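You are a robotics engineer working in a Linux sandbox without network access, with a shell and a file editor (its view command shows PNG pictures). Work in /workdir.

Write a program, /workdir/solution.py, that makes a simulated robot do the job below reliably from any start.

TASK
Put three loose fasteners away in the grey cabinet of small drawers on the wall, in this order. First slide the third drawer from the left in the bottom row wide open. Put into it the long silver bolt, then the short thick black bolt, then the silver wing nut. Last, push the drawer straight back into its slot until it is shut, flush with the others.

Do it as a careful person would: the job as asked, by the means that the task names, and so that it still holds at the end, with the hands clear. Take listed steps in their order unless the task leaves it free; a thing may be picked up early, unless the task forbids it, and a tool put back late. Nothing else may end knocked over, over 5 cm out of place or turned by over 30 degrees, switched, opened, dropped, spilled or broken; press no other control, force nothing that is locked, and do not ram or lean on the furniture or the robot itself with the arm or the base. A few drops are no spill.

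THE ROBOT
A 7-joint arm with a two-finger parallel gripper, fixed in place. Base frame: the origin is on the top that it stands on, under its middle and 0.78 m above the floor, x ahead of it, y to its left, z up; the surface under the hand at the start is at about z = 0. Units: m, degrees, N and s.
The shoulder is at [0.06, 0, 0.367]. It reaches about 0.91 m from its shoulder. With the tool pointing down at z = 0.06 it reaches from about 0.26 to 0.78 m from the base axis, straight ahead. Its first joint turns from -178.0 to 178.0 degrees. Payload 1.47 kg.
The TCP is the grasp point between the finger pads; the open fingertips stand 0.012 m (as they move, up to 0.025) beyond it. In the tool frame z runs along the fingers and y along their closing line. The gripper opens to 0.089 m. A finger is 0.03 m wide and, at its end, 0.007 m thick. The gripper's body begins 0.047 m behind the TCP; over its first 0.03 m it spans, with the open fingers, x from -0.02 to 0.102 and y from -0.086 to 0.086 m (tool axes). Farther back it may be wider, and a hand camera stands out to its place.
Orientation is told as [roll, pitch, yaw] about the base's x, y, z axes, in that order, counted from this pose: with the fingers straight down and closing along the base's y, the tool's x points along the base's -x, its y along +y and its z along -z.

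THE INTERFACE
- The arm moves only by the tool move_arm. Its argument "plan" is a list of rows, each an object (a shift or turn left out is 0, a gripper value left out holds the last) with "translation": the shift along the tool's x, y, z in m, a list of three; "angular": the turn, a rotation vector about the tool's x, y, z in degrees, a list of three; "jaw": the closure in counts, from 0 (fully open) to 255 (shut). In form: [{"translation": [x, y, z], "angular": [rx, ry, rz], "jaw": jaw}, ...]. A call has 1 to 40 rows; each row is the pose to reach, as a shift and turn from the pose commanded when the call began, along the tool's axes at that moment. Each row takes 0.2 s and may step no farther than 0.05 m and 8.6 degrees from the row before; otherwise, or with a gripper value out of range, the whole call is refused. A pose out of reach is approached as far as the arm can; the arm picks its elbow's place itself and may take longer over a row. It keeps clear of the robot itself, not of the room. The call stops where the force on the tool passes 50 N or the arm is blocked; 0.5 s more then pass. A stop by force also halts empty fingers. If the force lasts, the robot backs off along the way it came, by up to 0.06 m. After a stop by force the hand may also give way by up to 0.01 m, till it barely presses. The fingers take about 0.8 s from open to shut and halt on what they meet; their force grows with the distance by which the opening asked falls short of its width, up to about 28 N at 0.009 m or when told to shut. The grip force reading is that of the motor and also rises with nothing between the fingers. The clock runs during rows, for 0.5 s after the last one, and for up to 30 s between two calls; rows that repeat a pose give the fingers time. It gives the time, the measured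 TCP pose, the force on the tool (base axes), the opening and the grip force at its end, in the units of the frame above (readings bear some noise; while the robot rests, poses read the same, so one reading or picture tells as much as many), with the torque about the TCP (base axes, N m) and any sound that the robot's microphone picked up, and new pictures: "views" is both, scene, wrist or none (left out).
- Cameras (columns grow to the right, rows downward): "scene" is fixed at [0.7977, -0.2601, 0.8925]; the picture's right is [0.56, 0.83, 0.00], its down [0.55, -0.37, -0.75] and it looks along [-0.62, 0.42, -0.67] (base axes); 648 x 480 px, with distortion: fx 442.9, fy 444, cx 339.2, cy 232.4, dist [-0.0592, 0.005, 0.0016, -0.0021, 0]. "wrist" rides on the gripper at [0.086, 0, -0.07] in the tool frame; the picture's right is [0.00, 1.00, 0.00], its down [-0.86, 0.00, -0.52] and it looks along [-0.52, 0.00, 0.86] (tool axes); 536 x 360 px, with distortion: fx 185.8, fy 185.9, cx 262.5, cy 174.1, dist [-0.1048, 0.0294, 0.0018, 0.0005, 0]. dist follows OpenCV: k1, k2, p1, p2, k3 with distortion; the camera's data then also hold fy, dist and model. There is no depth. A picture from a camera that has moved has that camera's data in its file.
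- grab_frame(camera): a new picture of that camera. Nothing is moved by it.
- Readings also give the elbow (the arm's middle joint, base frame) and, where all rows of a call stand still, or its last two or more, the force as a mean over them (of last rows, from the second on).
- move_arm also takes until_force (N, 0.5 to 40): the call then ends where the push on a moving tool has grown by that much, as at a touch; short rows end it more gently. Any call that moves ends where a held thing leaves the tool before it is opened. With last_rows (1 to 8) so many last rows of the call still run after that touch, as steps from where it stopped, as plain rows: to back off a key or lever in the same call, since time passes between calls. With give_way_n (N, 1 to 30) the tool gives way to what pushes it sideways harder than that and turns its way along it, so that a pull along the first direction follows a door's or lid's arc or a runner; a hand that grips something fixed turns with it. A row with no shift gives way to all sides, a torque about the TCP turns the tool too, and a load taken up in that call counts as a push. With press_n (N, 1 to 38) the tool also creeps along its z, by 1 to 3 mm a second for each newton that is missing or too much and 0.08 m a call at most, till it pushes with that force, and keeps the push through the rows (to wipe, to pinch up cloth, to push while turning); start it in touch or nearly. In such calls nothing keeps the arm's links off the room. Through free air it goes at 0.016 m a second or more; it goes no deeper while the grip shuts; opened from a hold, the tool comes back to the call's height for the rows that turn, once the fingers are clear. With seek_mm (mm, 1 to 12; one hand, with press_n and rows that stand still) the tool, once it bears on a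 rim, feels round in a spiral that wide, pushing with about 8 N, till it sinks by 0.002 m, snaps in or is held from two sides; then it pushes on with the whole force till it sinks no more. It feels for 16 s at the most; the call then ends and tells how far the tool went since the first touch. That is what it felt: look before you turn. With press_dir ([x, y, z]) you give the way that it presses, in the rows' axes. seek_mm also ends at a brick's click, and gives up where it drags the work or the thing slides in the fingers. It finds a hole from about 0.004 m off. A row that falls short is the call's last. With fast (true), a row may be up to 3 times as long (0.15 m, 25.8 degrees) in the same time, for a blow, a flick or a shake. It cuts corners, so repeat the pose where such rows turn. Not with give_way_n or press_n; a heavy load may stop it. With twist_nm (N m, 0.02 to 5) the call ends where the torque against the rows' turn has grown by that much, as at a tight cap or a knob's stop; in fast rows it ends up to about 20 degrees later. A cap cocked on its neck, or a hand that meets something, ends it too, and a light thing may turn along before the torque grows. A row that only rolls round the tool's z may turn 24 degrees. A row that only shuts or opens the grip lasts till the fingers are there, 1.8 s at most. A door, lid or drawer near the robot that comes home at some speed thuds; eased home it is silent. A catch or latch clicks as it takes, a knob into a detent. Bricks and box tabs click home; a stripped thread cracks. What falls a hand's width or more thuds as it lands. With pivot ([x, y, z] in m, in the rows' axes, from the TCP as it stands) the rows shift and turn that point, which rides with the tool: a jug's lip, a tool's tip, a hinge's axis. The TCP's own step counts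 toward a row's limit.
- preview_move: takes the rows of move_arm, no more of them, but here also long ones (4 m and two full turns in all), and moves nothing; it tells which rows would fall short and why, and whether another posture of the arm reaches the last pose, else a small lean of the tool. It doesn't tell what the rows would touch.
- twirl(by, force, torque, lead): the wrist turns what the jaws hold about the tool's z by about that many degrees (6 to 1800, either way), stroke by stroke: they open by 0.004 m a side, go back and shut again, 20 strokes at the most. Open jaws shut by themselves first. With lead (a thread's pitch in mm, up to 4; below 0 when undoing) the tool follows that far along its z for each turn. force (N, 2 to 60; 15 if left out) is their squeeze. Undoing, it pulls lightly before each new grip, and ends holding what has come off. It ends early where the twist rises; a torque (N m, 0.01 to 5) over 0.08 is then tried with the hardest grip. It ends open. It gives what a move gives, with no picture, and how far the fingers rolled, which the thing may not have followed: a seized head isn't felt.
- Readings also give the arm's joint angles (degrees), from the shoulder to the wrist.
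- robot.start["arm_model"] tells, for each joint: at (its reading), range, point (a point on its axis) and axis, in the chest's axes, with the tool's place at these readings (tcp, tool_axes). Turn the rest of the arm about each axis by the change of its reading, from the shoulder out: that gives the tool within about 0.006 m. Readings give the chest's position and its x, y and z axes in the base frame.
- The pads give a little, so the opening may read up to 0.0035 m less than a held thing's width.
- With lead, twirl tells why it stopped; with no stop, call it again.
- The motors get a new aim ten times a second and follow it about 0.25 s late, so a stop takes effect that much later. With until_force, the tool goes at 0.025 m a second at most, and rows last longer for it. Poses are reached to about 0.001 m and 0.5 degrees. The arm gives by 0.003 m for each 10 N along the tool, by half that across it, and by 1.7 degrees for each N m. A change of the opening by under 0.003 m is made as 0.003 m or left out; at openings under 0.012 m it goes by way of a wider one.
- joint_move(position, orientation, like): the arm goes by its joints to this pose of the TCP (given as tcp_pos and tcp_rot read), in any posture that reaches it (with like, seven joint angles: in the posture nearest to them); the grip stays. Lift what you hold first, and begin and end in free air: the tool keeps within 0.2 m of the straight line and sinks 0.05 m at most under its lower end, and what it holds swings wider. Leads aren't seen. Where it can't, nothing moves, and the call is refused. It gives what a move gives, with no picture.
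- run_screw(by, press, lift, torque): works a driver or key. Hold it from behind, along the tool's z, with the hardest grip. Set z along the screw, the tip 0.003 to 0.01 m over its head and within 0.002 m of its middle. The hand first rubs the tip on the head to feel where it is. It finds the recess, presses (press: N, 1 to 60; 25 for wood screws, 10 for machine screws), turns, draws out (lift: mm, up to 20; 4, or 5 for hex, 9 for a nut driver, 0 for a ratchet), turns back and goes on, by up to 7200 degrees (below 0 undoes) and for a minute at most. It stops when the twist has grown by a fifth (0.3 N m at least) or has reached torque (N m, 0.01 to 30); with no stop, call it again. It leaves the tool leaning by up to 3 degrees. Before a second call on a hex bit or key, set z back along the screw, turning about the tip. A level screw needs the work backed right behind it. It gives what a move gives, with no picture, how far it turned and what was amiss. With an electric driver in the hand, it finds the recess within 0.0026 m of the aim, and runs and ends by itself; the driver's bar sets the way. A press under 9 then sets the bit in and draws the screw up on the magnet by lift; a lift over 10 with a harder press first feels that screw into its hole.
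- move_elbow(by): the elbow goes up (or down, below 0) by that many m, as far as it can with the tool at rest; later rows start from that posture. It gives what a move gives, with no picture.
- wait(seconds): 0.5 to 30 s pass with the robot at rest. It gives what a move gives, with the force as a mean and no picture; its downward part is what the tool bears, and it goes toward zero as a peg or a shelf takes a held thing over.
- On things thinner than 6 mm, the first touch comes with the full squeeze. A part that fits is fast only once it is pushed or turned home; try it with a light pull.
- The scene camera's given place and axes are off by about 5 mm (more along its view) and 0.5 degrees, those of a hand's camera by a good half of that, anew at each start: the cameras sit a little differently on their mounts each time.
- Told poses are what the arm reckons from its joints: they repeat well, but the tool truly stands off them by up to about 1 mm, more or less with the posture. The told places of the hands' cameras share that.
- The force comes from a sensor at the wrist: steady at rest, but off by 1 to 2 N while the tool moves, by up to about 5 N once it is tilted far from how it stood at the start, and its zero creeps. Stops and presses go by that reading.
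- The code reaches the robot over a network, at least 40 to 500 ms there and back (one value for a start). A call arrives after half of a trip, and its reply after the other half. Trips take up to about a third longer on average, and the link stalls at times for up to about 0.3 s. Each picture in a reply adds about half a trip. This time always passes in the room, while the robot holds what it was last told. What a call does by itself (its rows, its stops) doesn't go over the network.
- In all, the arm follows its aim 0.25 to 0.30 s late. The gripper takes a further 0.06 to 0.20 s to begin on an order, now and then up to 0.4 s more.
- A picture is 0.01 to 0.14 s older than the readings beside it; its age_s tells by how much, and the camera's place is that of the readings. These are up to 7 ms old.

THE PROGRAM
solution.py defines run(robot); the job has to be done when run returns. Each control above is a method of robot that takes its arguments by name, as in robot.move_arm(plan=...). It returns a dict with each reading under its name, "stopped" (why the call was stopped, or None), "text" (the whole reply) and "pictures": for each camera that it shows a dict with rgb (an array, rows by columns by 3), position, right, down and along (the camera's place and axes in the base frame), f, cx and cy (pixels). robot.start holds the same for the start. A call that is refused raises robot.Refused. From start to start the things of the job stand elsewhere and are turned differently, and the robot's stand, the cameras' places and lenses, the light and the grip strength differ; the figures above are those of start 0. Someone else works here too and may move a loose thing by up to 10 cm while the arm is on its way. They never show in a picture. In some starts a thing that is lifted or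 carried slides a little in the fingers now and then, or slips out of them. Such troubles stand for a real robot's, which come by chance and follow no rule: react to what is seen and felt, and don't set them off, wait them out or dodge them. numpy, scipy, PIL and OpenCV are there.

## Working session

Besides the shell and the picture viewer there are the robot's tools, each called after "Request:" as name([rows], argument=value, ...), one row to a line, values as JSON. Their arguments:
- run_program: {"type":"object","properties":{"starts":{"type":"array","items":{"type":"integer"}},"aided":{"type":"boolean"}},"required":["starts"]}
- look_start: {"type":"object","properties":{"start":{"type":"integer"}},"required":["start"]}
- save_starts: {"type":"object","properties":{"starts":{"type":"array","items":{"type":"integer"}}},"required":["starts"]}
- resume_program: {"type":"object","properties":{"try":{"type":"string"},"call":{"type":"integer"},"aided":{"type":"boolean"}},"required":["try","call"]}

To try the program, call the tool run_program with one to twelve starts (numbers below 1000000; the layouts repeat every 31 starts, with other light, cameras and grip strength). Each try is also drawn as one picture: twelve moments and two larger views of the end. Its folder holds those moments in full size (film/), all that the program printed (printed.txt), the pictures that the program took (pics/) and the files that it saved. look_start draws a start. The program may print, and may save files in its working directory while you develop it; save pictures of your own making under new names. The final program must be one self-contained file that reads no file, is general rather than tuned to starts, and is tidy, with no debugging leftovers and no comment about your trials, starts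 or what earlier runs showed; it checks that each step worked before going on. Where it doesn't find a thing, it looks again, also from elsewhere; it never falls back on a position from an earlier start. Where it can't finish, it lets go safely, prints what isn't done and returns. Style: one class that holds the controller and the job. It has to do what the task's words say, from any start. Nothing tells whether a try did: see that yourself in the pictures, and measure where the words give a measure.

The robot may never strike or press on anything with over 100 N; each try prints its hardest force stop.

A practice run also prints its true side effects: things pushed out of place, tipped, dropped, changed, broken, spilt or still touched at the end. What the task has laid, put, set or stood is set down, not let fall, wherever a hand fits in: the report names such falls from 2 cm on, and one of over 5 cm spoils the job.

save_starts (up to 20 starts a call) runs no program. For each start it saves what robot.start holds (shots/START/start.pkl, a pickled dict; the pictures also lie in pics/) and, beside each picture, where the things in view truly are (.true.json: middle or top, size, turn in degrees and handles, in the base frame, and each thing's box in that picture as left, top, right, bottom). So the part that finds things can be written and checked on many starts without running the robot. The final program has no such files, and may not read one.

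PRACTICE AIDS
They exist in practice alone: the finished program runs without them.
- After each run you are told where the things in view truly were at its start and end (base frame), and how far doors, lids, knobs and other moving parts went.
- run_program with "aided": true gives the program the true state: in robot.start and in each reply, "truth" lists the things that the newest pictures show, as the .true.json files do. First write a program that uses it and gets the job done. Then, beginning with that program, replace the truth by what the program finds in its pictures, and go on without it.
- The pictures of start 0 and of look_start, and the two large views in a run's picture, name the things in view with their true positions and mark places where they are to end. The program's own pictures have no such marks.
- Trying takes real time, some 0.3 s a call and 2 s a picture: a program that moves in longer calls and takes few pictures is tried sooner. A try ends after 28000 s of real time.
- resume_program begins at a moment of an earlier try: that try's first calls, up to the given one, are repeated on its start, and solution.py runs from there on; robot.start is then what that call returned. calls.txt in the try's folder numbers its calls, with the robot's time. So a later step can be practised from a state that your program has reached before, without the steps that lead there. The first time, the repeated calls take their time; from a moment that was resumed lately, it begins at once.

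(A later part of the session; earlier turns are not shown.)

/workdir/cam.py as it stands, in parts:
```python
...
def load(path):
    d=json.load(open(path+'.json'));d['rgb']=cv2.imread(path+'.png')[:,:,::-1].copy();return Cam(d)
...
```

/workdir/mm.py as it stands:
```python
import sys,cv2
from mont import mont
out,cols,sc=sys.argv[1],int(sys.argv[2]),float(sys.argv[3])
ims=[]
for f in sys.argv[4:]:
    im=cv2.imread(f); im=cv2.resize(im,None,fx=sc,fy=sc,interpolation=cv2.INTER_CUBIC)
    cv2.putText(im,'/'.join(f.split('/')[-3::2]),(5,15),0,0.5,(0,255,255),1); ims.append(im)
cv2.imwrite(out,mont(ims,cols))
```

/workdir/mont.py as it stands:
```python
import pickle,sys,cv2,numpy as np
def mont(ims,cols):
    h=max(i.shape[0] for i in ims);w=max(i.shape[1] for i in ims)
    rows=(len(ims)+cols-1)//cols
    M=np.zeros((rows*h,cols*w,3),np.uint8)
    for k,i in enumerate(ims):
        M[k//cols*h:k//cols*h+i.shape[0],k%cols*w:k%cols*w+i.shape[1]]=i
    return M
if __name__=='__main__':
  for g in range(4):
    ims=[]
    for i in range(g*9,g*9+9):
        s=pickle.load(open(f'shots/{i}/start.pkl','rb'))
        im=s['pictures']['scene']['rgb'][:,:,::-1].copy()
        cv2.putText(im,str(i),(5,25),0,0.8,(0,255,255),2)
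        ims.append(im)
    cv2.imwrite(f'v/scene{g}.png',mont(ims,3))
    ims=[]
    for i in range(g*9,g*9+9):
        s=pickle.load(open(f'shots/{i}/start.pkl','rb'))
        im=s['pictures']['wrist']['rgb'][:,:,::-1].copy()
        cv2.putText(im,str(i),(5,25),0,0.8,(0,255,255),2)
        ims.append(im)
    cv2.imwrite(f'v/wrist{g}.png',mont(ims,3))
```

Request:
run_program(starts=[22,18], aided=true)

```text
start 22: the program ran to its end; ended at 231 s after 111 calls; force stops 0; side effects: none; picture: runs/008_start22/film.png
truly, at the start (base frame, m): bottom third small parts cabinet drawer middle [0.519, 0.551, 0.249], slid to 0.0 (shut 0.0, open 0.125); bolt middle [0.38, -0.017, 0.009], turned -53.0 degrees; black bolt middle [0.421, -0.082, 0.008], turned -176.0 degrees; wing nut middle [0.753, -0.005, 0.01], turned 132.0 degrees; drill lever middle [0.195, 0.286, 0.263], turned to -0.0 degrees (shut 0.0, open 72.0); top left small parts cabinet drawer middle [0.324, 0.551, 0.468], slid to 0.0 (shut 0.0, open 0.125); top second small parts cabinet drawer middle [0.421, 0.551, 0.468], slid to 0.0 (shut 0.0, open 0.125)
truly, at the end (base frame, m): bottom third small parts cabinet drawer middle [0.519, 0.551, 0.249], slid to 0.0 (shut 0.0, open 0.125); bottom third small parts cabinet drawer inside top [0.519, 0.552, 0.232], turned 0.0 degrees; black bolt middle [0.52, 0.514, 0.24], turned -89.0 degrees; wing nut middle [0.532, 0.539, 0.243], turned 17.0 degrees; second third small parts cabinet drawer middle [0.519, 0.551, 0.395], slid to 0.0 (shut 0.0, open 0.125); third third small parts cabinet drawer middle [0.519, 0.551, 0.322], slid to 0.0 (shut 0.0, open 0.125); bath lid middle [0.66, 0.442, 0.196], turned 0.0 degrees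; second second small parts cabinet drawer middle [0.421, 0.551, 0.395], slid to 0.0 (shut 0.0, open 0.125); second right small parts cabinet drawer middle [0.616, 0.551, 0.395], slid to 0.0 (shut 0.0, open 0.125); third second small parts cabinet drawer middle [0.421, 0.551, 0.322], slid to 0.0 (shut 0.0, open 0.125); third right small parts cabinet drawer middle [0.616, 0.551, 0.322], slid to 0.0 (shut 0.0, open 0.125); top third small parts cabinet drawer middle [0.519, 0.551, 0.468], slid to 0.0 (shut 0.0, open 0.125); top second small parts cabinet drawer middle [0.421, 0.551, 0.468], slid to 0.0 (shut 0.0, open 0.125); top right small parts cabinet drawer middle [0.616, 0.551, 0.468], slid to 0.0 (shut 0.0, open 0.125); bottom second small parts cabinet drawer middle [0.421, 0.551, 0.249], slid to 0.0 (shut 0.0, open 0.125); bottom right small parts cabinet drawer middle [0.616, 0.551, 0.249], slid to 0.0 (shut 0.0, open 0.125)
truly, parts that move: bottom third small parts cabinet drawer slides from 0 (shut) to 125 (open) mm: 0 at the start, 0 to 124.8 on the way, 0 at the end; drill lever turns from 0 (shut) to 72 (open) degrees: -0 at the start, -0 to -0 on the way, -0 at the end; top left small parts cabinet drawer slides from 0 (shut) to 125 (open) mm: 0 at the start, 0 to 0 on the way, 0 at the end; top second small parts cabinet drawer slides from 0 (shut) to 125 (open) mm: 0 at the start, 0 to 0 on the way, 0 at the end; top third small parts cabinet drawer slides from 0 (shut) to 125 (open) mm: 0 at the start, 0 to 0 on the way, 0 at the end; second second small parts cabinet drawer slides from 0 (shut) to 125 (open) mm: 0 at the start, 0 to 0 on the way, 0 at the end; second left small parts cabinet drawer slides from 0 (shut) to 125 (open) mm: 0 at the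 start, 0 to 0 on the way, 0 at the end; second third small parts cabinet drawer slides from 0 (shut) to 125 (open) mm: 0 at the start, 0 to 0 on the way, 0 at the end
0 pick>search_bench        j t180 [  79.8 -481.2  239.1] F [-0.4  0.2  0. ] w25.2 [  3  18  -3 109   2  53  89]  
 93 pick                     j t183 [ 235.4 -485.9  117. ] F [-0.2 -0.1 -0.2] w25.2 [ 0 61  0 58  0 61 47]  
 95 pick                     m t185 [ 235.1 -487.    61.6] F [-0.1  0.1 -0.1] w30.4 [ 0 66  0 58  0 56 48]  
 96 pick                     m t189 [ 234.8 -486.8   24.7] F [-0.6  0.1  0.4] w30.4 [ 0 71  0 55  0 54 47] stopped in row 16: the force on the tool changed by as much as was asked; the commanded pose now lies on the r 
 97 pick                     m t190 [ 234.6 -487.    26. ] F [-0.   0.1 -0.1] w30.4 [ 0 71  0 55  0 54 47]  
 98 pick>grip                m t192 [ 234.7 -487.    25.9] F [-0.1  0.3 -0.1] w12.4 [ 0 71  0 55  0 54 47]  
 99 pick                     m t194 [ 235.6 -486.4  147.2] F [-0.1  0.1 -0.4] w12.4 [ 0 58 -1 58  1 64 47]  
100 carry                    m t198 [  -0.1 -240.6  340.7] F [-0.1  0.3 -0.4] w12.4 [ 23   6   2 108   8  62 111]  
101 set_down                 m t200 [  0.3 -81.9 340. ] F [-0.   0.1 -0.3] w12.4 [ 33  23   7  87   4  65 128]  
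102 set_down                 m t204 [  0.7 -75.4 275.1] F [-0.1  0.1 -0.1] w12.4 [ 34  26   7  92   4  57 128]  
103 set_down                 m t206 [  0.9 -75.1 271.3] F [-0.4  0.1  0.6] w12.4 [ 34  27   7  92   4  56 128] stopped in row 5: the force on the tool changed by as much as was asked; the commanded pose now lies on the ro 
104 set_down>grip            m t208 [  0.9 -75.1 271.2] F [-0.   0.2 -0.1] w20.1 [ 34  27   7  92   4  56 128]  
105 set_down                 m t211 [ -0.4 -82.2 339.5] F [ 0.1  0.2 -0.1] w19.6 [ 34  23   6  87   4  66 129]  
106                          m t213 [  -0.7 -239.6  350.9] F [-0.1  0.2 -0.1] w19.6 [ 23   6   2 107   8  64 112]  
107 shut_drawer              j t219 [  -0.1 -209.9  359.9] F [-0.1 -0.   0. ] w19.6 [  12    6   -3  122   75   68 -123]  
108 shut_drawer              m t221 [   0.1 -180.8  264.2] F [-0.2  0.1  0. ] w0.0 [  15   25   -6  122   94   79 -146]  
109 shut_drawer              m t226 [  0.  -53.7 263.8] F [ 0.  -0.2 -0.1] w0.0 [  24   30    1  114  104   66 -144]  
110 shut_drawer              m t228 [  0.  -45.9 263.5] F [-0.1 -0.5  0.3] w0.0 [  25   30    2  113  105   66 -144] stopped in row 9: the force on the tool changed by as much as was asked; the commanded pose now lies on the ro 
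111 shut_drawer              m t231 [  -1.2 -180.4  360.1] F [-0.2 -0.   0.1] w0.0 [  16   10   -6  123   87   73 -131]

start 18: the program ran to its end; ended at 170 s after 90 calls; force stops 0; side effects: none; picture: runs/008_start18/film.png
truly, at the start (base frame, m): bottom third small parts cabinet drawer middle [0.615, 0.165, 0.249], slid to 0.0 (shut 0.0, open 0.125); bolt middle [0.021, -0.197, 0.009], turned 148.0 degrees; black bolt middle [0.266, -0.418, 0.008], turned 8.0 degrees; wing nut middle [0.328, -0.418, 0.01], turned 118.0 degrees; top left small parts cabinet drawer middle [0.477, 0.302, 0.468], slid to 0.0 (shut 0.0, open 0.125); drill lever middle [0.199, 0.205, 0.263], turned to -0.0 degrees (shut 0.0, open 72.0); top second small parts cabinet drawer middle [0.546, 0.233, 0.468], slid to 0.0 (shut 0.0, open 0.125); second left small parts cabinet drawer middle [0.477, 0.302, 0.395], slid to 0.0 (shut 0.0, open 0.125); second second small parts cabinet drawer middle [0.546, 0.233, 0.395], slid to 0.0 (shut 0.0, open 0.125); third left small parts cabinet drawer middle [0.477, 0.302, 0.322], slid to 0.0 (shut 0.0, open 0.125); top third small parts cabinet drawer middle [0.615, 0.165, 0.468], slid to 0.0 (shut 0.0, open 0.125); third second small parts cabinet drawer middle [0.546, 0.233, 0.322], slid to 0.0 (shut 0.0, open 0.125); second third small parts cabinet drawer middle [0.615, 0.165, 0.395], slid to 0.0 (shut 0.0, open 0.125); drill switch middle [0.169, 0.24, 0.192], turned to 0.0 degrees (shut 0.0, open 24.0); bottom left small parts cabinet drawer middle [0.477, 0.302, 0.249], slid to 0.0 (shut 0.0, open 0.125); third third small parts cabinet drawer middle [0.615, 0.165, 0.322], slid to 0.0 (shut 0.0, open 0.125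)
truly, at the end (base frame, m): bottom third small parts cabinet drawer middle [0.526, 0.076, 0.249], slid to 0.1248 (shut 0.0, open 0.125); bolt middle [0.099, -0.259, 0.008], turned 145.0 degrees; bottom third small parts cabinet drawer inside top [0.528, 0.077, 0.232], turned -45.0 degrees; black bolt middle [0.266, -0.418, 0.008], turned 8.0 degrees; wing nut middle [0.328, -0.418, 0.01], turned 118.0 degrees; digital scale tare button middle [0.31, -0.085, 0.019], slid to -0.0 (shut 0.0, open 0.002); steel gear middle [0.385, -0.131, 0.009], turned -45.0 degrees; job card middle [0.453, -0.233, 0.001], turned -51.0 degrees; digital scale middle [0.332, 0.014, 0.009], turned -45.0 degrees; brass pulley middle [0.435, -0.081, 0.011], turned -45.0 degrees; inspection stamp middle [0.502, -0.12, 0.031], turned -22.0 degrees; hand file middle [0.108, 0.158, 0.011], turned 139.0 degrees; aluminium blank middle [0.226, 0.12, 0.006], turned -31.0 degrees; ink pad middle [0.573, -0.184, 0.008], turned -45.0 degrees; measuring jug middle [0.589, -0.347, 0.065], turned -95.0 degrees
truly, parts that move: bottom third small parts cabinet drawer slides from 0 (shut) to 125 (open) mm: 0 at the start, 0 to 124.8 on the way, 124.8 at the end; top left small parts cabinet drawer slides from 0 (shut) to 125 (open) mm: 0 at the start, 0 to 0 on the way, 0 at the end; drill lever turns from 0 (shut) to 72 (open) degrees: -0 at the start, -0 to -0 on the way, -0 at the end; top second small parts cabinet drawer slides from 0 (shut) to 125 (open) mm: 0 at the start, 0 to 0 on the way, 0 at the end; second left small parts cabinet drawer slides from 0 (shut) to 125 (open) mm: 0 at the start, 0 to 0 on the way, 0 at the end; second second small parts cabinet drawer slides from 0 (shut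) to 125 (open) mm: 0 at the start, 0 to 0 on the way, 0 at the end; third left small parts cabinet drawer slides from 0 (shut) to 125 (open) mm: 0 at the start, 0 to 0 on the way, 0 at the end; top third small parts cabinet drawer slides from 0 (shut) to 125 (open) mm: 0 at the start, 0 to 0 on the way, 0 at the end
8   2 175   3  -8 -74]  
 67 pick>grip                m t126 [-157.7 -601.    27.6] F [-0.4  0.4 -0.2] w29.5 [-99  18   2 175   3  -8 -74]  
 68 pick                     m t128 [-157.6 -601.7  147. ] F [-0.1  0.4 -0.2] w29.5 [-96 -27  -3 175  -2  40 -71]  
 69 pick>search_bench        j t132 [  79.9 -479.6  240.1] F [-0.4  0.1 -0.2] w29.5 [-52 -14   0 147   0  47  83]  
 72 pick                     j t137 [-158.6 -600.5  116.9] F [0.4 0.1 0.1] w29.5 [-96 -14  -3 173  -2  34 -71]  
 74 pick                     m t139 [-156.6 -602.8   62.3] F [-0.1  0.6  0.2] w29.5 [-95   3  -3 177   4   4 -75]  
 75 pick                     m t142 [-157.6 -600.5   26.5] F [0.1 0.3 0.8] w29.5 [-100   18    4  175    7   -9  -77] stopped in row 15: the force on the tool changed by as much as was asked; the commanded pose now lies on the r 
 76 pick                     m t144 [-157.7 -600.6   27.5] F [-0.1 -0.4 -0.3] w29.5 [-100   18    4  175    7   -9  -77]  
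 77 pick>grip                m t145 [-157.5 -600.7   27.5] F [ 0.2 -0.2 -0.3] w19.6 [-100   18    4  175    7   -9  -77]  
 78 pick>grip                m t146 [-157.6 -600.7   27.4] F [ 0.1 -0.1 -0.4] w30.1 [-100   18    4  175    7   -9  -77]  
 79 pick                     m t149 [-158.9 -600.2  146.8] F [-0.1 -0.1  0.1] w30.1 [-94 -28  -7 176  -5  40 -70]  
 80 pick>search_bench        j t152 [  80.3 -479.5  239.8] F [0.1 0.1 0.1] w30.1 [-52 -14   1 147   1  47  83]  
 83 pick                     j t157 [-159.1 -599.4  116.7] F [-0.1  0.1  0.3] w30.1 [-95 -14  -4 173  -2  34 -72]  
 85 pick                     m t159 [-157.  -602.1   62. ] F [ 0.   0.  -0.2] w30.1 [-95   3  -2 177   4   3 -76]  
 86 pick                     m t163 [-159.1 -600.5   26.7] F [0.4 0.1 0.5] w30.1 [-100   18    2  175    4   -9  -76] stopped in row 15: the force on the tool changed by as much as was asked; the commanded pose now lies on the r 
 87 pick                     m t164 [-159.2 -600.3   27.5] F [-0.1  0.   0.1] w30.1 [-100   18    2  175    4   -9  -76]  
 88 pick>grip                m t166 [-159.9 -600.    27.6] F [-0.4  0.2 -0.1] w9.5 [-100   18    2  175    4   -9  -76]  
 89 pick                     m t168 [-158.4 -599.5  147. ] F [ 0.1 -0.  -0.4] w9.5 [-93 -28  -7 176  -5  40 -70]  
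 90 carry                    m t170 [  -8.1 -559.5  194.2] F [0.4 0.1 0. ] w0.0 [-80 -16   8 157  10  46 -26] stopped in row 6: the held thing left the tool; the commanded pose is now the measured one 
Not done: the long bolt could not be put away
```

```bash
cd /workdir && sed 's/the force on the tool changed.*/TOUCH/; s/; the commanded.*//' runs/008_start22/printed.txt | cut -c1-175 | head -92
```

```text
  1 find_cabinet             m t2 [331.5 128.1 596.3] F [ 0.   0.  -0.2] w88.7 [  75  -30  -28   94  -15  112 -136]  
    GRID 0.41 err [80.7 19.1] yaw 0.00
  3 find_cabinet             j t5 [381.  297.9 588.2] F [-0.5 -0.3 -0.2] w88.7 [  43  -28    0  113    0   63 -165]  
    GRID 0.39 err [-93.    6.9] yaw 0.00
    GRID 0.48 err [-12.2  19.1] yaw 0.00
    FRAME err [-12.2  19.1] yaw 0.00
  6 face_drawer              j t11 [   0. -180.  360.] F [ 0.  -0.3  0.4] w88.7 [  25    9  -12  124   89   72 -131]  
    GRID 0.36 err [-3.5  5.8] yaw 0.00
    GRID 0.35 err [-2.5 -0.2] yaw -1.25
    FRAME err [-2.5 -0.2] yaw -1.25
  8 open_drawer              m t14 [  0.2 -64.3 263.8] F [ 0.  -0.3  0. ] w0.0 [  29   28   -5  116  107   69 -145]  
  9 open_drawer              m t17 [  0.4 -44.8 264. ] F [-0.3 -0.8  0. ] w0.0 [  30   29   -4  114  108   67 -144] stopped in row 12: TOUCH
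    FRAME err [-2.5  1. ] yaw -1.25
 10 open_drawer              m t19 [  0.4 -58.4 264.1] F [-0.1 -0.2  0. ] w0.0 [  29   29   -4  116  107   68 -145]  
 11 open_drawer>grip         m t21 [  0.3 -58.2 264. ] F [ 0.  -0.2  0. ] w77.5 [  29   29   -4  116  107   68 -145]  
 12 open_drawer              m t23 [ -0.9 -29.7 264. ] F [-0.1 -0.3 -0.2] w77.5 [  31   30   -2  112  109   65 -144]  
 13 open_drawer>grip         m t25 [  2.2 -31.3 264.1] F [ 5.6 -0.7 -0.2] w55.9 [  31   31   -3  112  109   65 -144]  
 14 open_drawer>centre_on_tab m t27 [  2.2 -31.2 264.1] F [ 3.2 -1.2 -0.4] w55.9 [  31   30   -3  112  109   65 -144]  
 15 open_drawer>centre_on_tab m t29 [  2.2 -31.2 264.1] F [ 5.1 -1.  -0.2] w55.9 [  31   30   -3  112  109   65 -144]  
 16 open_drawer>centre_on_tab m t30 [  2.2 -31.  264. ] F [ 2.2 -2.5  0. ] w55.9 [  31   30   -3  112  109   65 -144]  
 17 open_drawer>centre_on_tab m t32 [  2.4 -30.6 263.7] F [ 1.8 -2.4 -0.2] w55.9 [  31   31   -3  112  109   65 -144]  
    FRAME err [-0.1  0.9] yaw -1.25
 18 open_drawer              m t36 [   2.4 -148.6  263.8] F [ 8.2 -0.   0. ] w55.9 [  21   24   -8  122   99   76 -146]  
 19 open_drawer>centre_on_tab m t37 [   2.3 -147.3  263.9] F [ 7.  -0.1 -0.1] w55.9 [  21   25   -8  122   99   76 -146]  
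 20 open_drawer>centre_on_tab m t39 [   2.3 -146.4  263.8] F [ 1.9 -0.6 -0.1] w55.9 [  21   25   -8  122   99   76 -146]  
 21 open_drawer>centre_on_tab m t41 [   2.3 -146.4  264. ] F [-0.7 -0.   0. ] w55.9 [  21   25   -8  122   99   76 -146]  
    FRAME err [-0.1  0.8] yaw -0.10
 22 open_drawer              m t44 [  -0.3 -155.3  264.3] F [-1.6  0.1 -0.3] w55.6 [  20   25   -8  122   97   77 -145] stopped in row 10: TOUCH
 23 open_drawer>grip         m t46 [   0.4 -155.5  264.1] F [ 0.  -0.2 -0.1] w72.4 [  20   25   -8  122   97   77 -145]  
 24 open_drawer              m t49 [  -0.6 -200.1  359.8] F [ 0.1 -0.1 -0.3] w72.4 [  22    6  -11  122   77   68 -123]  
 25 pick>search_bench        j t54 [  79.6 -479.7  240. ] F [ 0.   0.  -0.2] w72.4 [  1  18  -1 109   1  53  90]  
 28 pick                     j t57 [-138.9 -498.5  117.5] F [ 0.3 -0.1 -0.1] w72.4 [ -4   0   1 160   0  20  50]  
 30 pick                     m t59 [-138.4 -498.2   60.9] F [ 0.  -0.1 -0.1] w29.9 [ -3  14   0 158   0   8  50]  
 31 pick                     m t63 [-138.2 -498.6   25.1] F [-0.1  0.1  1.2] w29.9 [ -3  24   0 156   0   0  50] stopped in row 16: TOUCH
 32 pick                     m t64 [-138.5 -498.6   25.9] F [ 0.  -0.1 -0.1] w29.9 [ -2  24   0 156   0   0  50]  
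 33 pick>grip                m t66 [-138.4 -498.6   25.9] F [ 0.1 -0.1 -0.1] w0.0 [ -2  24   0 156   0   0  50]  
 34 pick>grip                m t68 [-138.4 -498.6   25.8] F [ 0.1  0.  -0.2] w29.9 [ -2  24   0 156   0   0  50]  
 35 pick                     m t70 [-138.7 -498.5  147. ] F [ 0.   0.  -0.2] w29.9 [ -2  -6  -1 160  -1  27  51]  
 36 pick>search_bench        j t72 [  79.8 -480.2  239.4] F [ 0.1  0.  -0.3] w29.9 [  1  18  -1 109   0  53  90]  
 39 pick                     j t75 [ -80.  -478.8  116.4] F [ 0.3  0.3 -0.6] w29.9 [ -4   9   4 148  -2  23  48]  
 41 pick                     m t77 [ -79.7 -478.1   62.7] F [ 0.1 -0.1  0.1] w29.9 [  1  20   0 147   0  13  48]  
 42 pick                     m t81 [ -79.4 -478.3   24.9] F [-0.2 -0.1  0.3] w29.9 [  1  28   0 145   0   7  48] stopped in row 15: TOUCH
 43 pick                     m t83 [ -79.6 -478.    26. ] F [-0.1 -0.1 -0.2] w29.9 [  1  28   0 145   0   7  48]  
 44 pick>grip                m t84 [ -79.7 -478.1   25.9] F [-0.1 -0.1 -0.1] w9.5 [  1  28   0 145   0   7  48]  
 45 pick                     m t86 [ -79.4 -478.6  147.2] F [ 0.1 -0.1 -0.3] w0.0 [  1   3  -1 148   0  29  48] stopped in row 8: the held thing left the tool
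 46 pick>search_bench        j t88 [  80.7 -480.2  240. ] F [-0.   0.1 -0.2] w0.0 [  1  18  -1 108   0  54  90]  
 49 pick                     j t91 [-107.1 -509.4  116.8] F [-0.   0.3 -0.2] w0.0 [ -8   5   4 154  -1  21  28]  
 51 pick                     m t94 [-106.8 -509.5   62.2] F [-0.1 -0.   0.1] w29.9 [ -4  17   0 152   0  11  26]  
 52 pick                     m t98 [-105.9 -509.4   25.1] F [ 0.1  0.  -0.2] w29.9 [ -4  26   0 150   0   4  27] stopped in row 15: TOUCH
 53 pick                     m t99 [-107.1 -509.5   25.8] F [ 0.   0.  -0.1] w29.9 [ -4  26   0 150   0   4  27]  
 54 pick>grip                m t101 [-107.1 -509.5   25.8] F [-0.2  0.1 -0.2] w10.0 [ -4  26   0 150   0   4  27]  
 55 pick                     m t102 [-107.9 -510.   122.7] F [ 0.  -0.1  0. ] w0.0 [ -4   4  -1 154   0  22  27] stopped in row 5: the held thing left the tool
 56 pick>search_bench        j t104 [  80.3 -479.8  239.8] F [-0.5 -0.2 -0.2] w0.0 [  1  18  -1 109   0  53  90]  
 59 pick                     j t108 [-112.3 -524.9  117.4] F [-0.1 -0.  -0.2] w0.0 [-11   4   4 154  -1  21  15]  
 61 pick                     m t110 [-111.9 -524.2   61.8] F [ 0.   0.  -0.1] w29.9 [ -7  17   0 153   0  11  14]  
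 62 pick                     m t114 [-111.9 -524.3   25. ] F [-0.   0.2  0.5] w29.9 [ -7  26   0 151   0   4  14] stopped in row 15: TOUCH
 63 pick                     m t116 [-112.2 -524.4   25.8] F [-0.   0.2 -0.1] w29.9 [ -7  25   0 151   0   4  14]  
 64 pick>grip                m t117 [-112.  -524.6   25.9] F [ 0.2 -0.1  0.2] w9.5 [ -7  25   0 151   0   4  14]  
 65 pick                     m t120 [-111.7 -524.9  147.2] F [ 0.   0.  -0.5] w9.5 [ -7  -2   0 154   0  28  14]  
 66 carry                    m t123 [   0.2 -239.7  339.4] F [-0.2  0.1 -0.3] w9.5 [  8   6  18 108   6  62 113]  
 67 set_down                 m t126 [  0.6 -81.6 339.5] F [-0.2  0.1 -0.5] w9.5 [ 18  21  22  93   5  58 126]  
 68 set_down                 m t130 [ -0.3 -46.3 275.3] F [ 0.2  0.1 -0.5] w9.5 [ 22  28  21  94   3  49 129]  
 69 set_down                 m t133 [ -0.3 -45.9 264.6] F [0.2 0.5 0.8] w9.5 [ 22  29  21  94   3  48 129] stopped in row 9: TOUCH
 70 set_down>grip            m t134 [ -0.3 -45.9 264.5] F [0.1 0.1 0.2] w16.3 [ 22  29  21  94   3  48 129]  
 71 set_down                 m t137 [ -0.7 -82.3 339.9] F [-0.1  0.3  0.1] w16.3 [ 19  20  21  94   6  57 126]  
 72                          m t140 [   0.1 -240.5  350.1] F [-0.1 -0.  -0.1] w16.3 [ 10   6  16 107   6  64 113]  
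 73 pick>search_bench        j t142 [  80.4 -479.3  240. ] F [ 0.1  0.2 -0.1] w16.3 [  1  18  -1 108   0  54  90]  
 76 pick                     j t145 [ -96.8 -563.2  116.9] F [0.1 0.  0. ] w16.3 [-13   8   1 150   0  22 163]  
 78 pick                     m t148 [ -96.9 -564.7   61.9] F [-0.   0.1  0.1] w37.2 [ -9  19  -3 148   3  12 161]  
 79 pick                     m t152 [ -96.5 -564.2   24.5] F [-0.   0.2  0.5] w37.2 [ -9  27  -2 146   8   6 157] stopped in row 15: TOUCH
 80 pick                     m t154 [ -97.3 -564.6   25.2] F [-0.1  0.2 -0.1] w37.2 [-10  27  -2 147   9   6 156]  
 81 pick>grip                m t156 [ -97.2 -564.5   26.1] F [0.1 0.3 0.1] w18.9 [-10  27  -2 147   9   7 156]  
 82 pick                     m t158 [ -96.9 -564.2  146.9] F [-0.   0.3 -0.6] w18.9 [ -4   2  -9 149   1  29 162]  
 83 carry                    m t162 [  -0.6 -239.3  338.8] F [ 0.   0.  -0.5] w18.9 [ 16   6  10 109   7  62 112]  
 84 set_down                 m t164 [  0.4 -81.6 339.3] F [ 0.   0.  -0.5] w18.9 [ 31  27  13  80  -5  73 134]  
 85 set_down                 m t169 [  0.4 -97.4 274.3] F [-0.1  0.4 -0.7] w18.9 [ 29  27  12  91  -5  62 133]  
 86 set_down                 m t172 [  0.3 -96.5 258.2] F [-0.4 -0.   0.2] w18.9 [ 30  28  12  92  -5  59 133] stopped in row 11: TOUCH
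 87 set_down>grip            m t173 [  0.1 -96.2 259.7] F [-1.5  0.3  2.3] w24.5 [ 30  28  12  92  -5  59 133]  
 88 set_down                 m t176 [  0.7 -82.  338.8] F [-0.   0.3 -0.1] w25.2 [ 31  27  12  79  -4  73 134]  
 89                          m t178 [  -0.2 -240.3  349.2] F [-0.1  0.2 -0.3] w25.2 [ 17   6   8 107   7  64 112]  
 90 pick>search_bench        j t180 [  79.8 -481.2  239.1] F [-0.4  0.2  0. ] w25.2 [  3  18  -3 109   2  53  89]  
 93 pick                     j t183 [ 235.4 -485.9  117. ] F [-0.2 -0.1 -0.2] w25.2 [ 0 61  0 58  0 61 47]  
 95 pick                     m t185 [ 235.1 -487.    61.6] F [-0.1  0.1 -0.1] w30.4 [ 0 66  0 58  0 56 48]  
 96 pick                     m t189 [ 234.8 -486.8   24.7] F [-0.6  0.1  0.4] w30.4 [ 0 71  0 55  0 54 47] stopped in row 16: TOUCH
 97 pick                     m t190 [ 234.6 -487.    26. ] F [-0.   0.1 -0.1] w30.4 [ 0 71  0 55  0 54 47]  
 98 pick>grip                m t192 [ 234.7 -487.    25.9] F [-0.1  0.3 -0.1] w12.4 [ 0 71  0 55  0 54 47]  
 99 pick                     m t194 [ 235.6 -486.4  147.2] F [-0.1  0.1 -0.4] w12.4 [ 0 58 -1 58  1 64 47]  
100 carry                    m t198 [  -0.1 -240.6  340.7] F [-0.1  0.3 -0.4] w12.4 [ 23   6   2 108   8  62 111]  
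101 set_down                 m t200 [  0.3 -81.9 340. ] F [-0.   0.1 -0.3] w12.4 [ 33  23   7  87   4  65 128]  
102 set_down                 m t204 [  0.7 -75.4 275.1] F [-0.1  0.1 -0.1] w12.4 [ 34  26   7  92   4  57 128]  
103 set_down                 m t206 [  0.9 -75.1 271.3] F [-0.4  0.1  0.6] w12.4 [ 34  27   7  92   4  56 128] stopped in row 5: TOUCH
104 set_down>grip            m t208 [  0.9 -75.1 271.2] F [-0.   0.2 -0.1] w20.1 [ 34  27   7  92   4  56 128]  
```

```bash
cd /workdir && sed 's/the force on the tool changed.*/TOUCH/; s/; the commanded.*//' runs/008_start18/printed.txt | cut -c1-175 | head -62
```

```text
  1 find_cabinet             m t2 [299.9 113.6 550.5] F [ 0.1  0.2 -0.4] w88.7 [  62  -38  -19  110  -12  106 -137]  
    GRID 0.21 err [ 5.3 -5.4] yaw -0.00
  3 find_cabinet             j t5 [489.   91.2 588.5] F [ 0.8 -0.1  0. ] w88.7 [  14  -28   -1  113   -1   63 -164]  
    GRID 0.28 err [-2.8  0.7] yaw -0.00
    GRID 0.20 err [-10.9  12.9] yaw -0.00
    FRAME err [-2.8  0.7] yaw -0.00
  6 face_drawer              j t11 [   0.4 -180.2  360.3] F [2.  1.1 1.7] w88.7 [ -18  -28  -16  160   82   65 -131]  
    GRID 0.38 err [-2.2  5.6] yaw -0.00
    GRID 0.38 err [-4.1  8.8] yaw -0.25
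    FRAME err [-4.1  8.8] yaw -0.25
  8 open_drawer              m t14 [ -1.2 -63.7 263.4] F [1.8 1.1 2. ] w0.0 [  -5    4   -8  152  116   69 -158]  
  9 open_drawer              m t16 [ -0.9 -53.6 263.7] F [1.8 0.4 2.3] w0.0 [  -4    5   -7  150  118   68 -158] stopped in row 8: TOUCH
    FRAME err [-4.1  1.1] yaw -0.25
 10 open_drawer              m t18 [ -0.5 -57.7 263.6] F [2.  1.1 1.7] w0.0 [  -5    4   -8  152  116   69 -158]  
 11 open_drawer>grip         m t19 [ -0.4 -57.7 263.5] F [1.8 1.1 1.6] w77.6 [  -5    4   -8  152  116   69 -158]  
 12 open_drawer              m t22 [  0.6 -30.7 264. ] F [1.6 0.8 1.8] w77.6 [  -3    6   -6  148  120   66 -157]  
 13 open_drawer>grip         m t24 [  3.9 -31.8 264.4] F [ 6.4 -1.   2. ] w55.6 [  -3    6   -6  148  120   66 -157]  
 14 open_drawer>centre_on_tab m t25 [  3.9 -31.8 264.4] F [5.4 0.8 1.9] w55.6 [  -3    6   -6  148  120   66 -157]  
 15 open_drawer>centre_on_tab m t27 [  4.  -31.7 264.4] F [6.2 0.6 1.7] w55.6 [  -3    6   -6  148  120   66 -157]  
 16 open_drawer>centre_on_tab m t28 [  4.  -31.6 264.4] F [ 4.2 -1.   1.7] w55.6 [  -3    6   -6  148  120   66 -157]  
 17 open_drawer>centre_on_tab m t30 [  4.  -31.3 264.3] F [ 4.9 -0.8  1.7] w55.6 [  -3    6   -6  148  120   66 -157]  
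    FRAME err [-0.1  1.1] yaw -0.25
 18 open_drawer              m t34 [   0.7 -147.   264. ] F [7.8 1.4 1.4] w55.6 [ -14   -2  -17  158  100   74 -157]  
 19 open_drawer>centre_on_tab m t35 [   0.7 -147.2  264. ] F [5.8 0.  1.6] w55.6 [ -14   -1  -17  158   99   74 -157]  
 20 open_drawer>centre_on_tab m t36 [   0.7 -147.   264. ] F [3.7 0.2 2.4] w55.6 [ -14   -1  -17  158   99   74 -157]  
 21 open_drawer>centre_on_tab m t38 [   0.8 -147.2  264. ] F [2.8 0.5 2.4] w55.6 [ -14   -1  -17  158   99   75 -157]  
    FRAME err [-0.1  0.5] yaw 0.14
 22 open_drawer              m t41 [  -0.2 -155.9  264. ] F [-0.8  1.5  2.1] w55.6 [ -15   -1  -18  158   97   76 -157] stopped in row 9: TOUCH
 23 open_drawer>grip         m t42 [  -0.2 -155.9  263.9] F [1.8 1.1 1.7] w72.4 [ -15   -1  -18  158   97   76 -157]  
 24 open_drawer              m t44 [   0.5 -199.8  360. ] F [1.3 1.3 1.1] w72.4 [ -21  -32  -13  158   70   62 -120]  
 25 pick>search_bench        j t49 [  79.9 -479.6  240.3] F [-0.2  0.2 -0.2] w72.4 [-52 -14   0 147   0  47  83]  
 28 pick                     j t54 [-156.6 -604.1  117.2] F [ 0.1 -0.1  0. ] w72.4 [-96 -17  -3 175  -2  29 -65]  
 30 pick                     m t56 [-155.2 -606.6   61.7] F [-0.1 -0.1  0. ] w29.5 [-95   4  -3 176   3   4 -69]  
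 31 pick                     m t59 [-156.7 -604.3   26.5] F [-0.6 -0.3  0.5] w29.5 [-101   18    3  174    4   -8  -70] stopped in row 15: TOUCH
 32 pick                     m t61 [-156.8 -604.6   27.6] F [-0.4 -0.6  0.1] w29.5 [-101   18    3  174    4   -8  -70]  
 33 pick>grip                m t62 [-157.  -604.4   27.6] F [-0.1  0.6 -0.1] w19.3 [-101   18    3  174    4   -8  -70]  
 34 pick>grip                m t63 [-156.5 -603.9   27.8] F [-0.2  0.1 -0.2] w29.5 [-100   18    2  174    4   -8  -70]  
 35 pick                     m t66 [-156.7 -604.7  146.8] F [-0.3  0.  -0.9] w29.5 [-93 -26  -8 174  -6  40 -64]  
 36 pick>search_bench        j t69 [  79.6 -479.9  240.2] F [-0.4 -0.3 -0.3] w29.5 [-53 -14   2 147   0  47  83]  
 39 pick                     j t74 [-158.  -603.1  116.5] F [-0.  -0.4  0.2] w29.5 [-96 -17  -4 176  -2  29 -67]  
 41 pick                     m t76 [-155.6 -605.7   62.2] F [-0.2  0.1  0.2] w29.5 [-94   4  -3 177   3   4 -71]  
 42 pick                     m t80 [-157.6 -603.2   26.5] F [-0.3  0.6  0.1] w29.5 [-100   18    2  174    4   -8  -72] stopped in row 15: TOUCH
 43 pick                     m t81 [-157.8 -603.1   27.8] F [-0.6  0.1 -0.3] w29.5 [-99  18   2 174   4  -8 -72]  
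 44 pick>grip                m t83 [-157.7 -603.2   27.8] F [-0.6  0.  -0.3] w19.6 [-100   18    2  174    4   -8  -72]  
 45 pick>grip                m t84 [-157.8 -603.1   27.7] F [-0.3  0.  -0.2] w30.1 [-100   18    2  174    4   -8  -72]  
 46 pick                     m t86 [-156.9 -603.4  146.7] F [ 0.1 -0.1 -0.1] w30.1 [-94 -27  -6 175  -4  40 -66]  
 47 pick>search_bench        j t90 [  79.9 -479.8  239.8] F [ 0.1 -0.1 -0.5] w30.1 [-53 -14   2 147   0  47  83]  
 50 pick                     j t95 [-158.4 -602.3  116.6] F [-0.4 -0.1 -0.2] w30.1 [-96 -17  -4 176  -2  29 -69]  
 52 pick                     m t97 [-156.5 -603.8   62.3] F [ 0.2  0.1 -0.2] w30.1 [-93   3  -4 177   2   4 -72]  
 53 pick                     m t101 [-157.9 -602.9   26.7] F [ 0.4 -0.1 -0.2] w29.5 [-100   18    2  174    4   -9  -74] stopped in row 15: TOUCH
 54 pick                     m t102 [-157.9 -602.7   27.5] F [-0.1 -0.1 -0.1] w30.1 [-100   18    2  174    4   -8  -74]  
 55 pick>grip                m t104 [-157.9 -602.7   27.5] F [ 0.2 -0.1  0. ] w19.6 [-100   18    2  174    4   -8  -74]  
 56 pick>grip                m t105 [-157.9 -602.7   27.4] F [-0.2 -0.1  0.2] w30.1 [-100   18    2  174    4   -8  -74]  
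 57 pick                     m t107 [-158.4 -601.7  147.3] F [-0.1 -0.1  0. ] w30.1 [-97 -27  -3 175  -2  40 -70]  
 58 pick>search_bench        j t111 [  80.4 -479.6  239.6] F [-0.2 -0.4 -0.3] w30.1 [-53 -14   2 147   1  47  83]  
 61 pick                     j t116 [-157.4 -601.1  116.4] F [ 0.3  0.1 -0.2] w30.1 [-95 -17  -4 176  -3  29 -70]  
 63 pick                     m t118 [-155.9 -604.1   62.5] F [ 0.6 -0.2 -0.1] w30.1 [-94   3  -3 177   2   4 -73]  
 64 pick                     m t122 [-157.6 -601.1   26.5] F [-0.1  0.1  0.3] w30.1 [-99  18   2 174   3  -9 -74] stopped in row 15: TOUCH
 65 pick                     m t123 [-157.7 -601.    27.6] F [-0.2  0.2 -0.3] w30.1 [-99  18   2 175   3  -8 -74]  
 66 pick>grip                m t124 [-157.7 -601.    27.6] F [-0.1  0.4 -0.2] w19.3 [-99  18   2 175   3  -8 -74]  
 67 pick>grip                m t126 [-157.7 -601.    27.6] F [-0.4  0.4 -0.2] w29.5 [-99  18   2 175   3  -8 -74]  
 68 pick                     m t128 [-157.6 -601.7  147. ] F [-0.1  0.4 -0.2] w29.5 [-96 -27  -3 175  -2  40 -71]  
```

View /workdir/runs/008_start22/film.png

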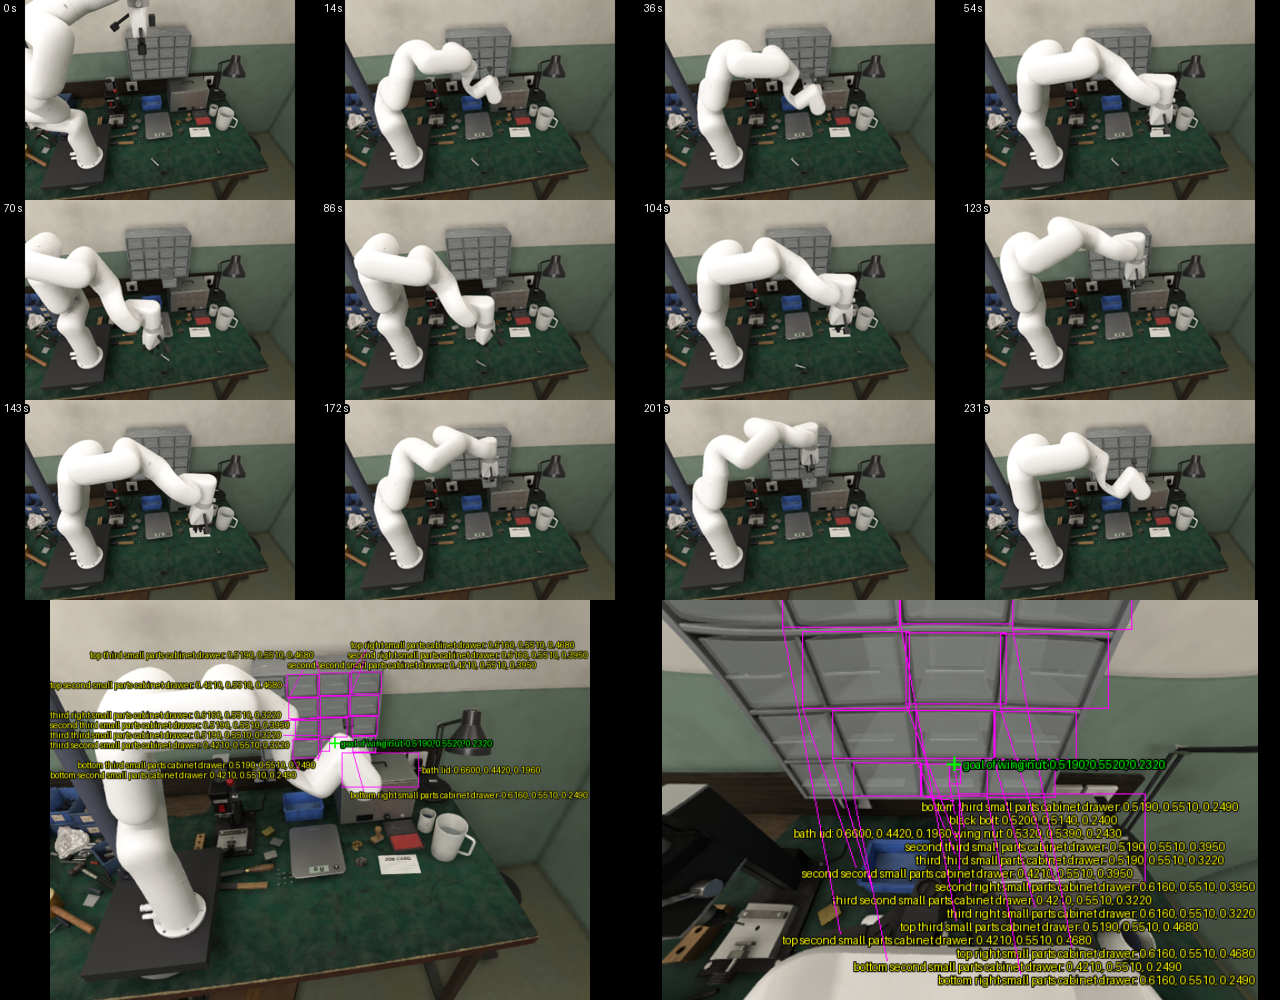

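```bash
cd /workdir && python3 - <<'E'
import pickle
L=pickle.load(open('runs/008_start22/log.pkl','rb'))
for i in (9,45,55): print(L[i][1]['text'][:900]); print('---')
print(L[9][1].keys())
E
ls runs/008_start22/pics | grep png | tr '\n' ' '
```

```text
time_s: 17.4
tcp_pos: [0.5159, 0.436, 0.264]
tcp_rot: [-0.2, 80.1, -91.4]
contact_force: [-0.3, -0.8, 0.0]
torque: [-0.15, 0.01, -0.04]
width: 0.0
gripper_force: 20.4
joint angles: [29.8, 29.4, -3.6, 114.2, 108.0, 67.0, -144.3]
elbow: [0.2261, 0.0909, 0.5971]
joints allow a turn about the tool's z of: [320.0, -30.0]
chest position: [0.0001, -0.0001, 0.367]
chest axes: [[1.0, 0.0, 0.0], [0.0, 1.0, 0.0], [0.0, 0.0, 1.0]]
stopped in row 12: the force on the tool changed by as much as was asked; the commanded pose now lies on the row's line, as far along as the tool got
---
time_s: 86.5
tcp_pos: [0.4386, 0.0035, 0.1472]
tcp_rot: [0.1, 0.0, 133.1]
contact_force: [0.1, -0.1, -0.3]
torque: [0.02, 0.01, 0.01]
width: 0.0
gripper_force: 22.8
joint angles: [1.1, 3.3, -0.6, 147.7, 0.0, 29.0, 47.5]
elbow: [0.1289, 0.001, 0.6559]
joints allow a turn about the tool's z of: [130.0, -220.0]
chest position: [0.0001, -0.0001, 0.367]
chest axes: [[1.0, 0.0, 0.0], [0.0, 1.0, 0.0], [0.0, 0.0, 1.0]]
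stopped in row 8: the held thing left the tool; the commanded pose is now the measured one
---
time_s: 102.2
tcp_pos: [0.4101, -0.0279, 0.1227]
tcp_rot: [0.0, 0.2, 148.8]
contact_force: [0.0, -0.1, 0.0]
torque: [0.02, 0.01, 0.0]
width: 0.0
gripper_force: 22.7
joint angles: [-3.9, 3.7, -0.6, 153.7, -0.1, 22.4, 26.8]
elbow: [0.1309, -0.0051, 0.656]
joints allow a turn about the tool's z of: [150.0, -200.0]
chest position: [0.0001, -0.0001, 0.367]
chest axes: [[1.0, 0.0, 0.0], [0.0, 1.0, 0.0], [0.0, 0.0, 1.0]]
stopped in row 5: the held thing left the tool; the commanded pose is now the measured one
---
dict_keys(['stopped', 'text', 'time_s', 'tcp_pos', 'tcp_rot', 'contact_force', 'torque', 'width', 'gripper_force', 'joint angles', 'elbow', "joints allow a turn about the tool's z of", 'chest position', 'chest axes', 'stopped in row 12', 'truth', 'pictures'])
000_scene.png 000_wrist.png 002_scene.png 004_wrist.png 005_scene.png 007_wrist.png 033_wrist.png 034_scene.png 036_wrist.png 046_wrist.png 047_scene.png 049_wrist.png 058_wrist.png 059_scene.png 061_wrist.png 070_wrist.png 071_scene.png 073_wrist.png 091_wrist.png 092_scene.png 094_wrist.png 111_wrist.png 112_scene.png 114_wrist.png 
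```

```bash
cd /workdir && P=runs/008_start22/pics; python3 mm.py v/a.png 3 1.2 $P/004_wrist.png $P/007_wrist.png $P/033_wrist.png $P/036_wrist.png $P/049_wrist.png $P/094_wrist.png $P/114_wrist.png $(ls runs/008_start18/pics/*wrist.png | sed -n 4,5p)
```

```text
(no output)
```

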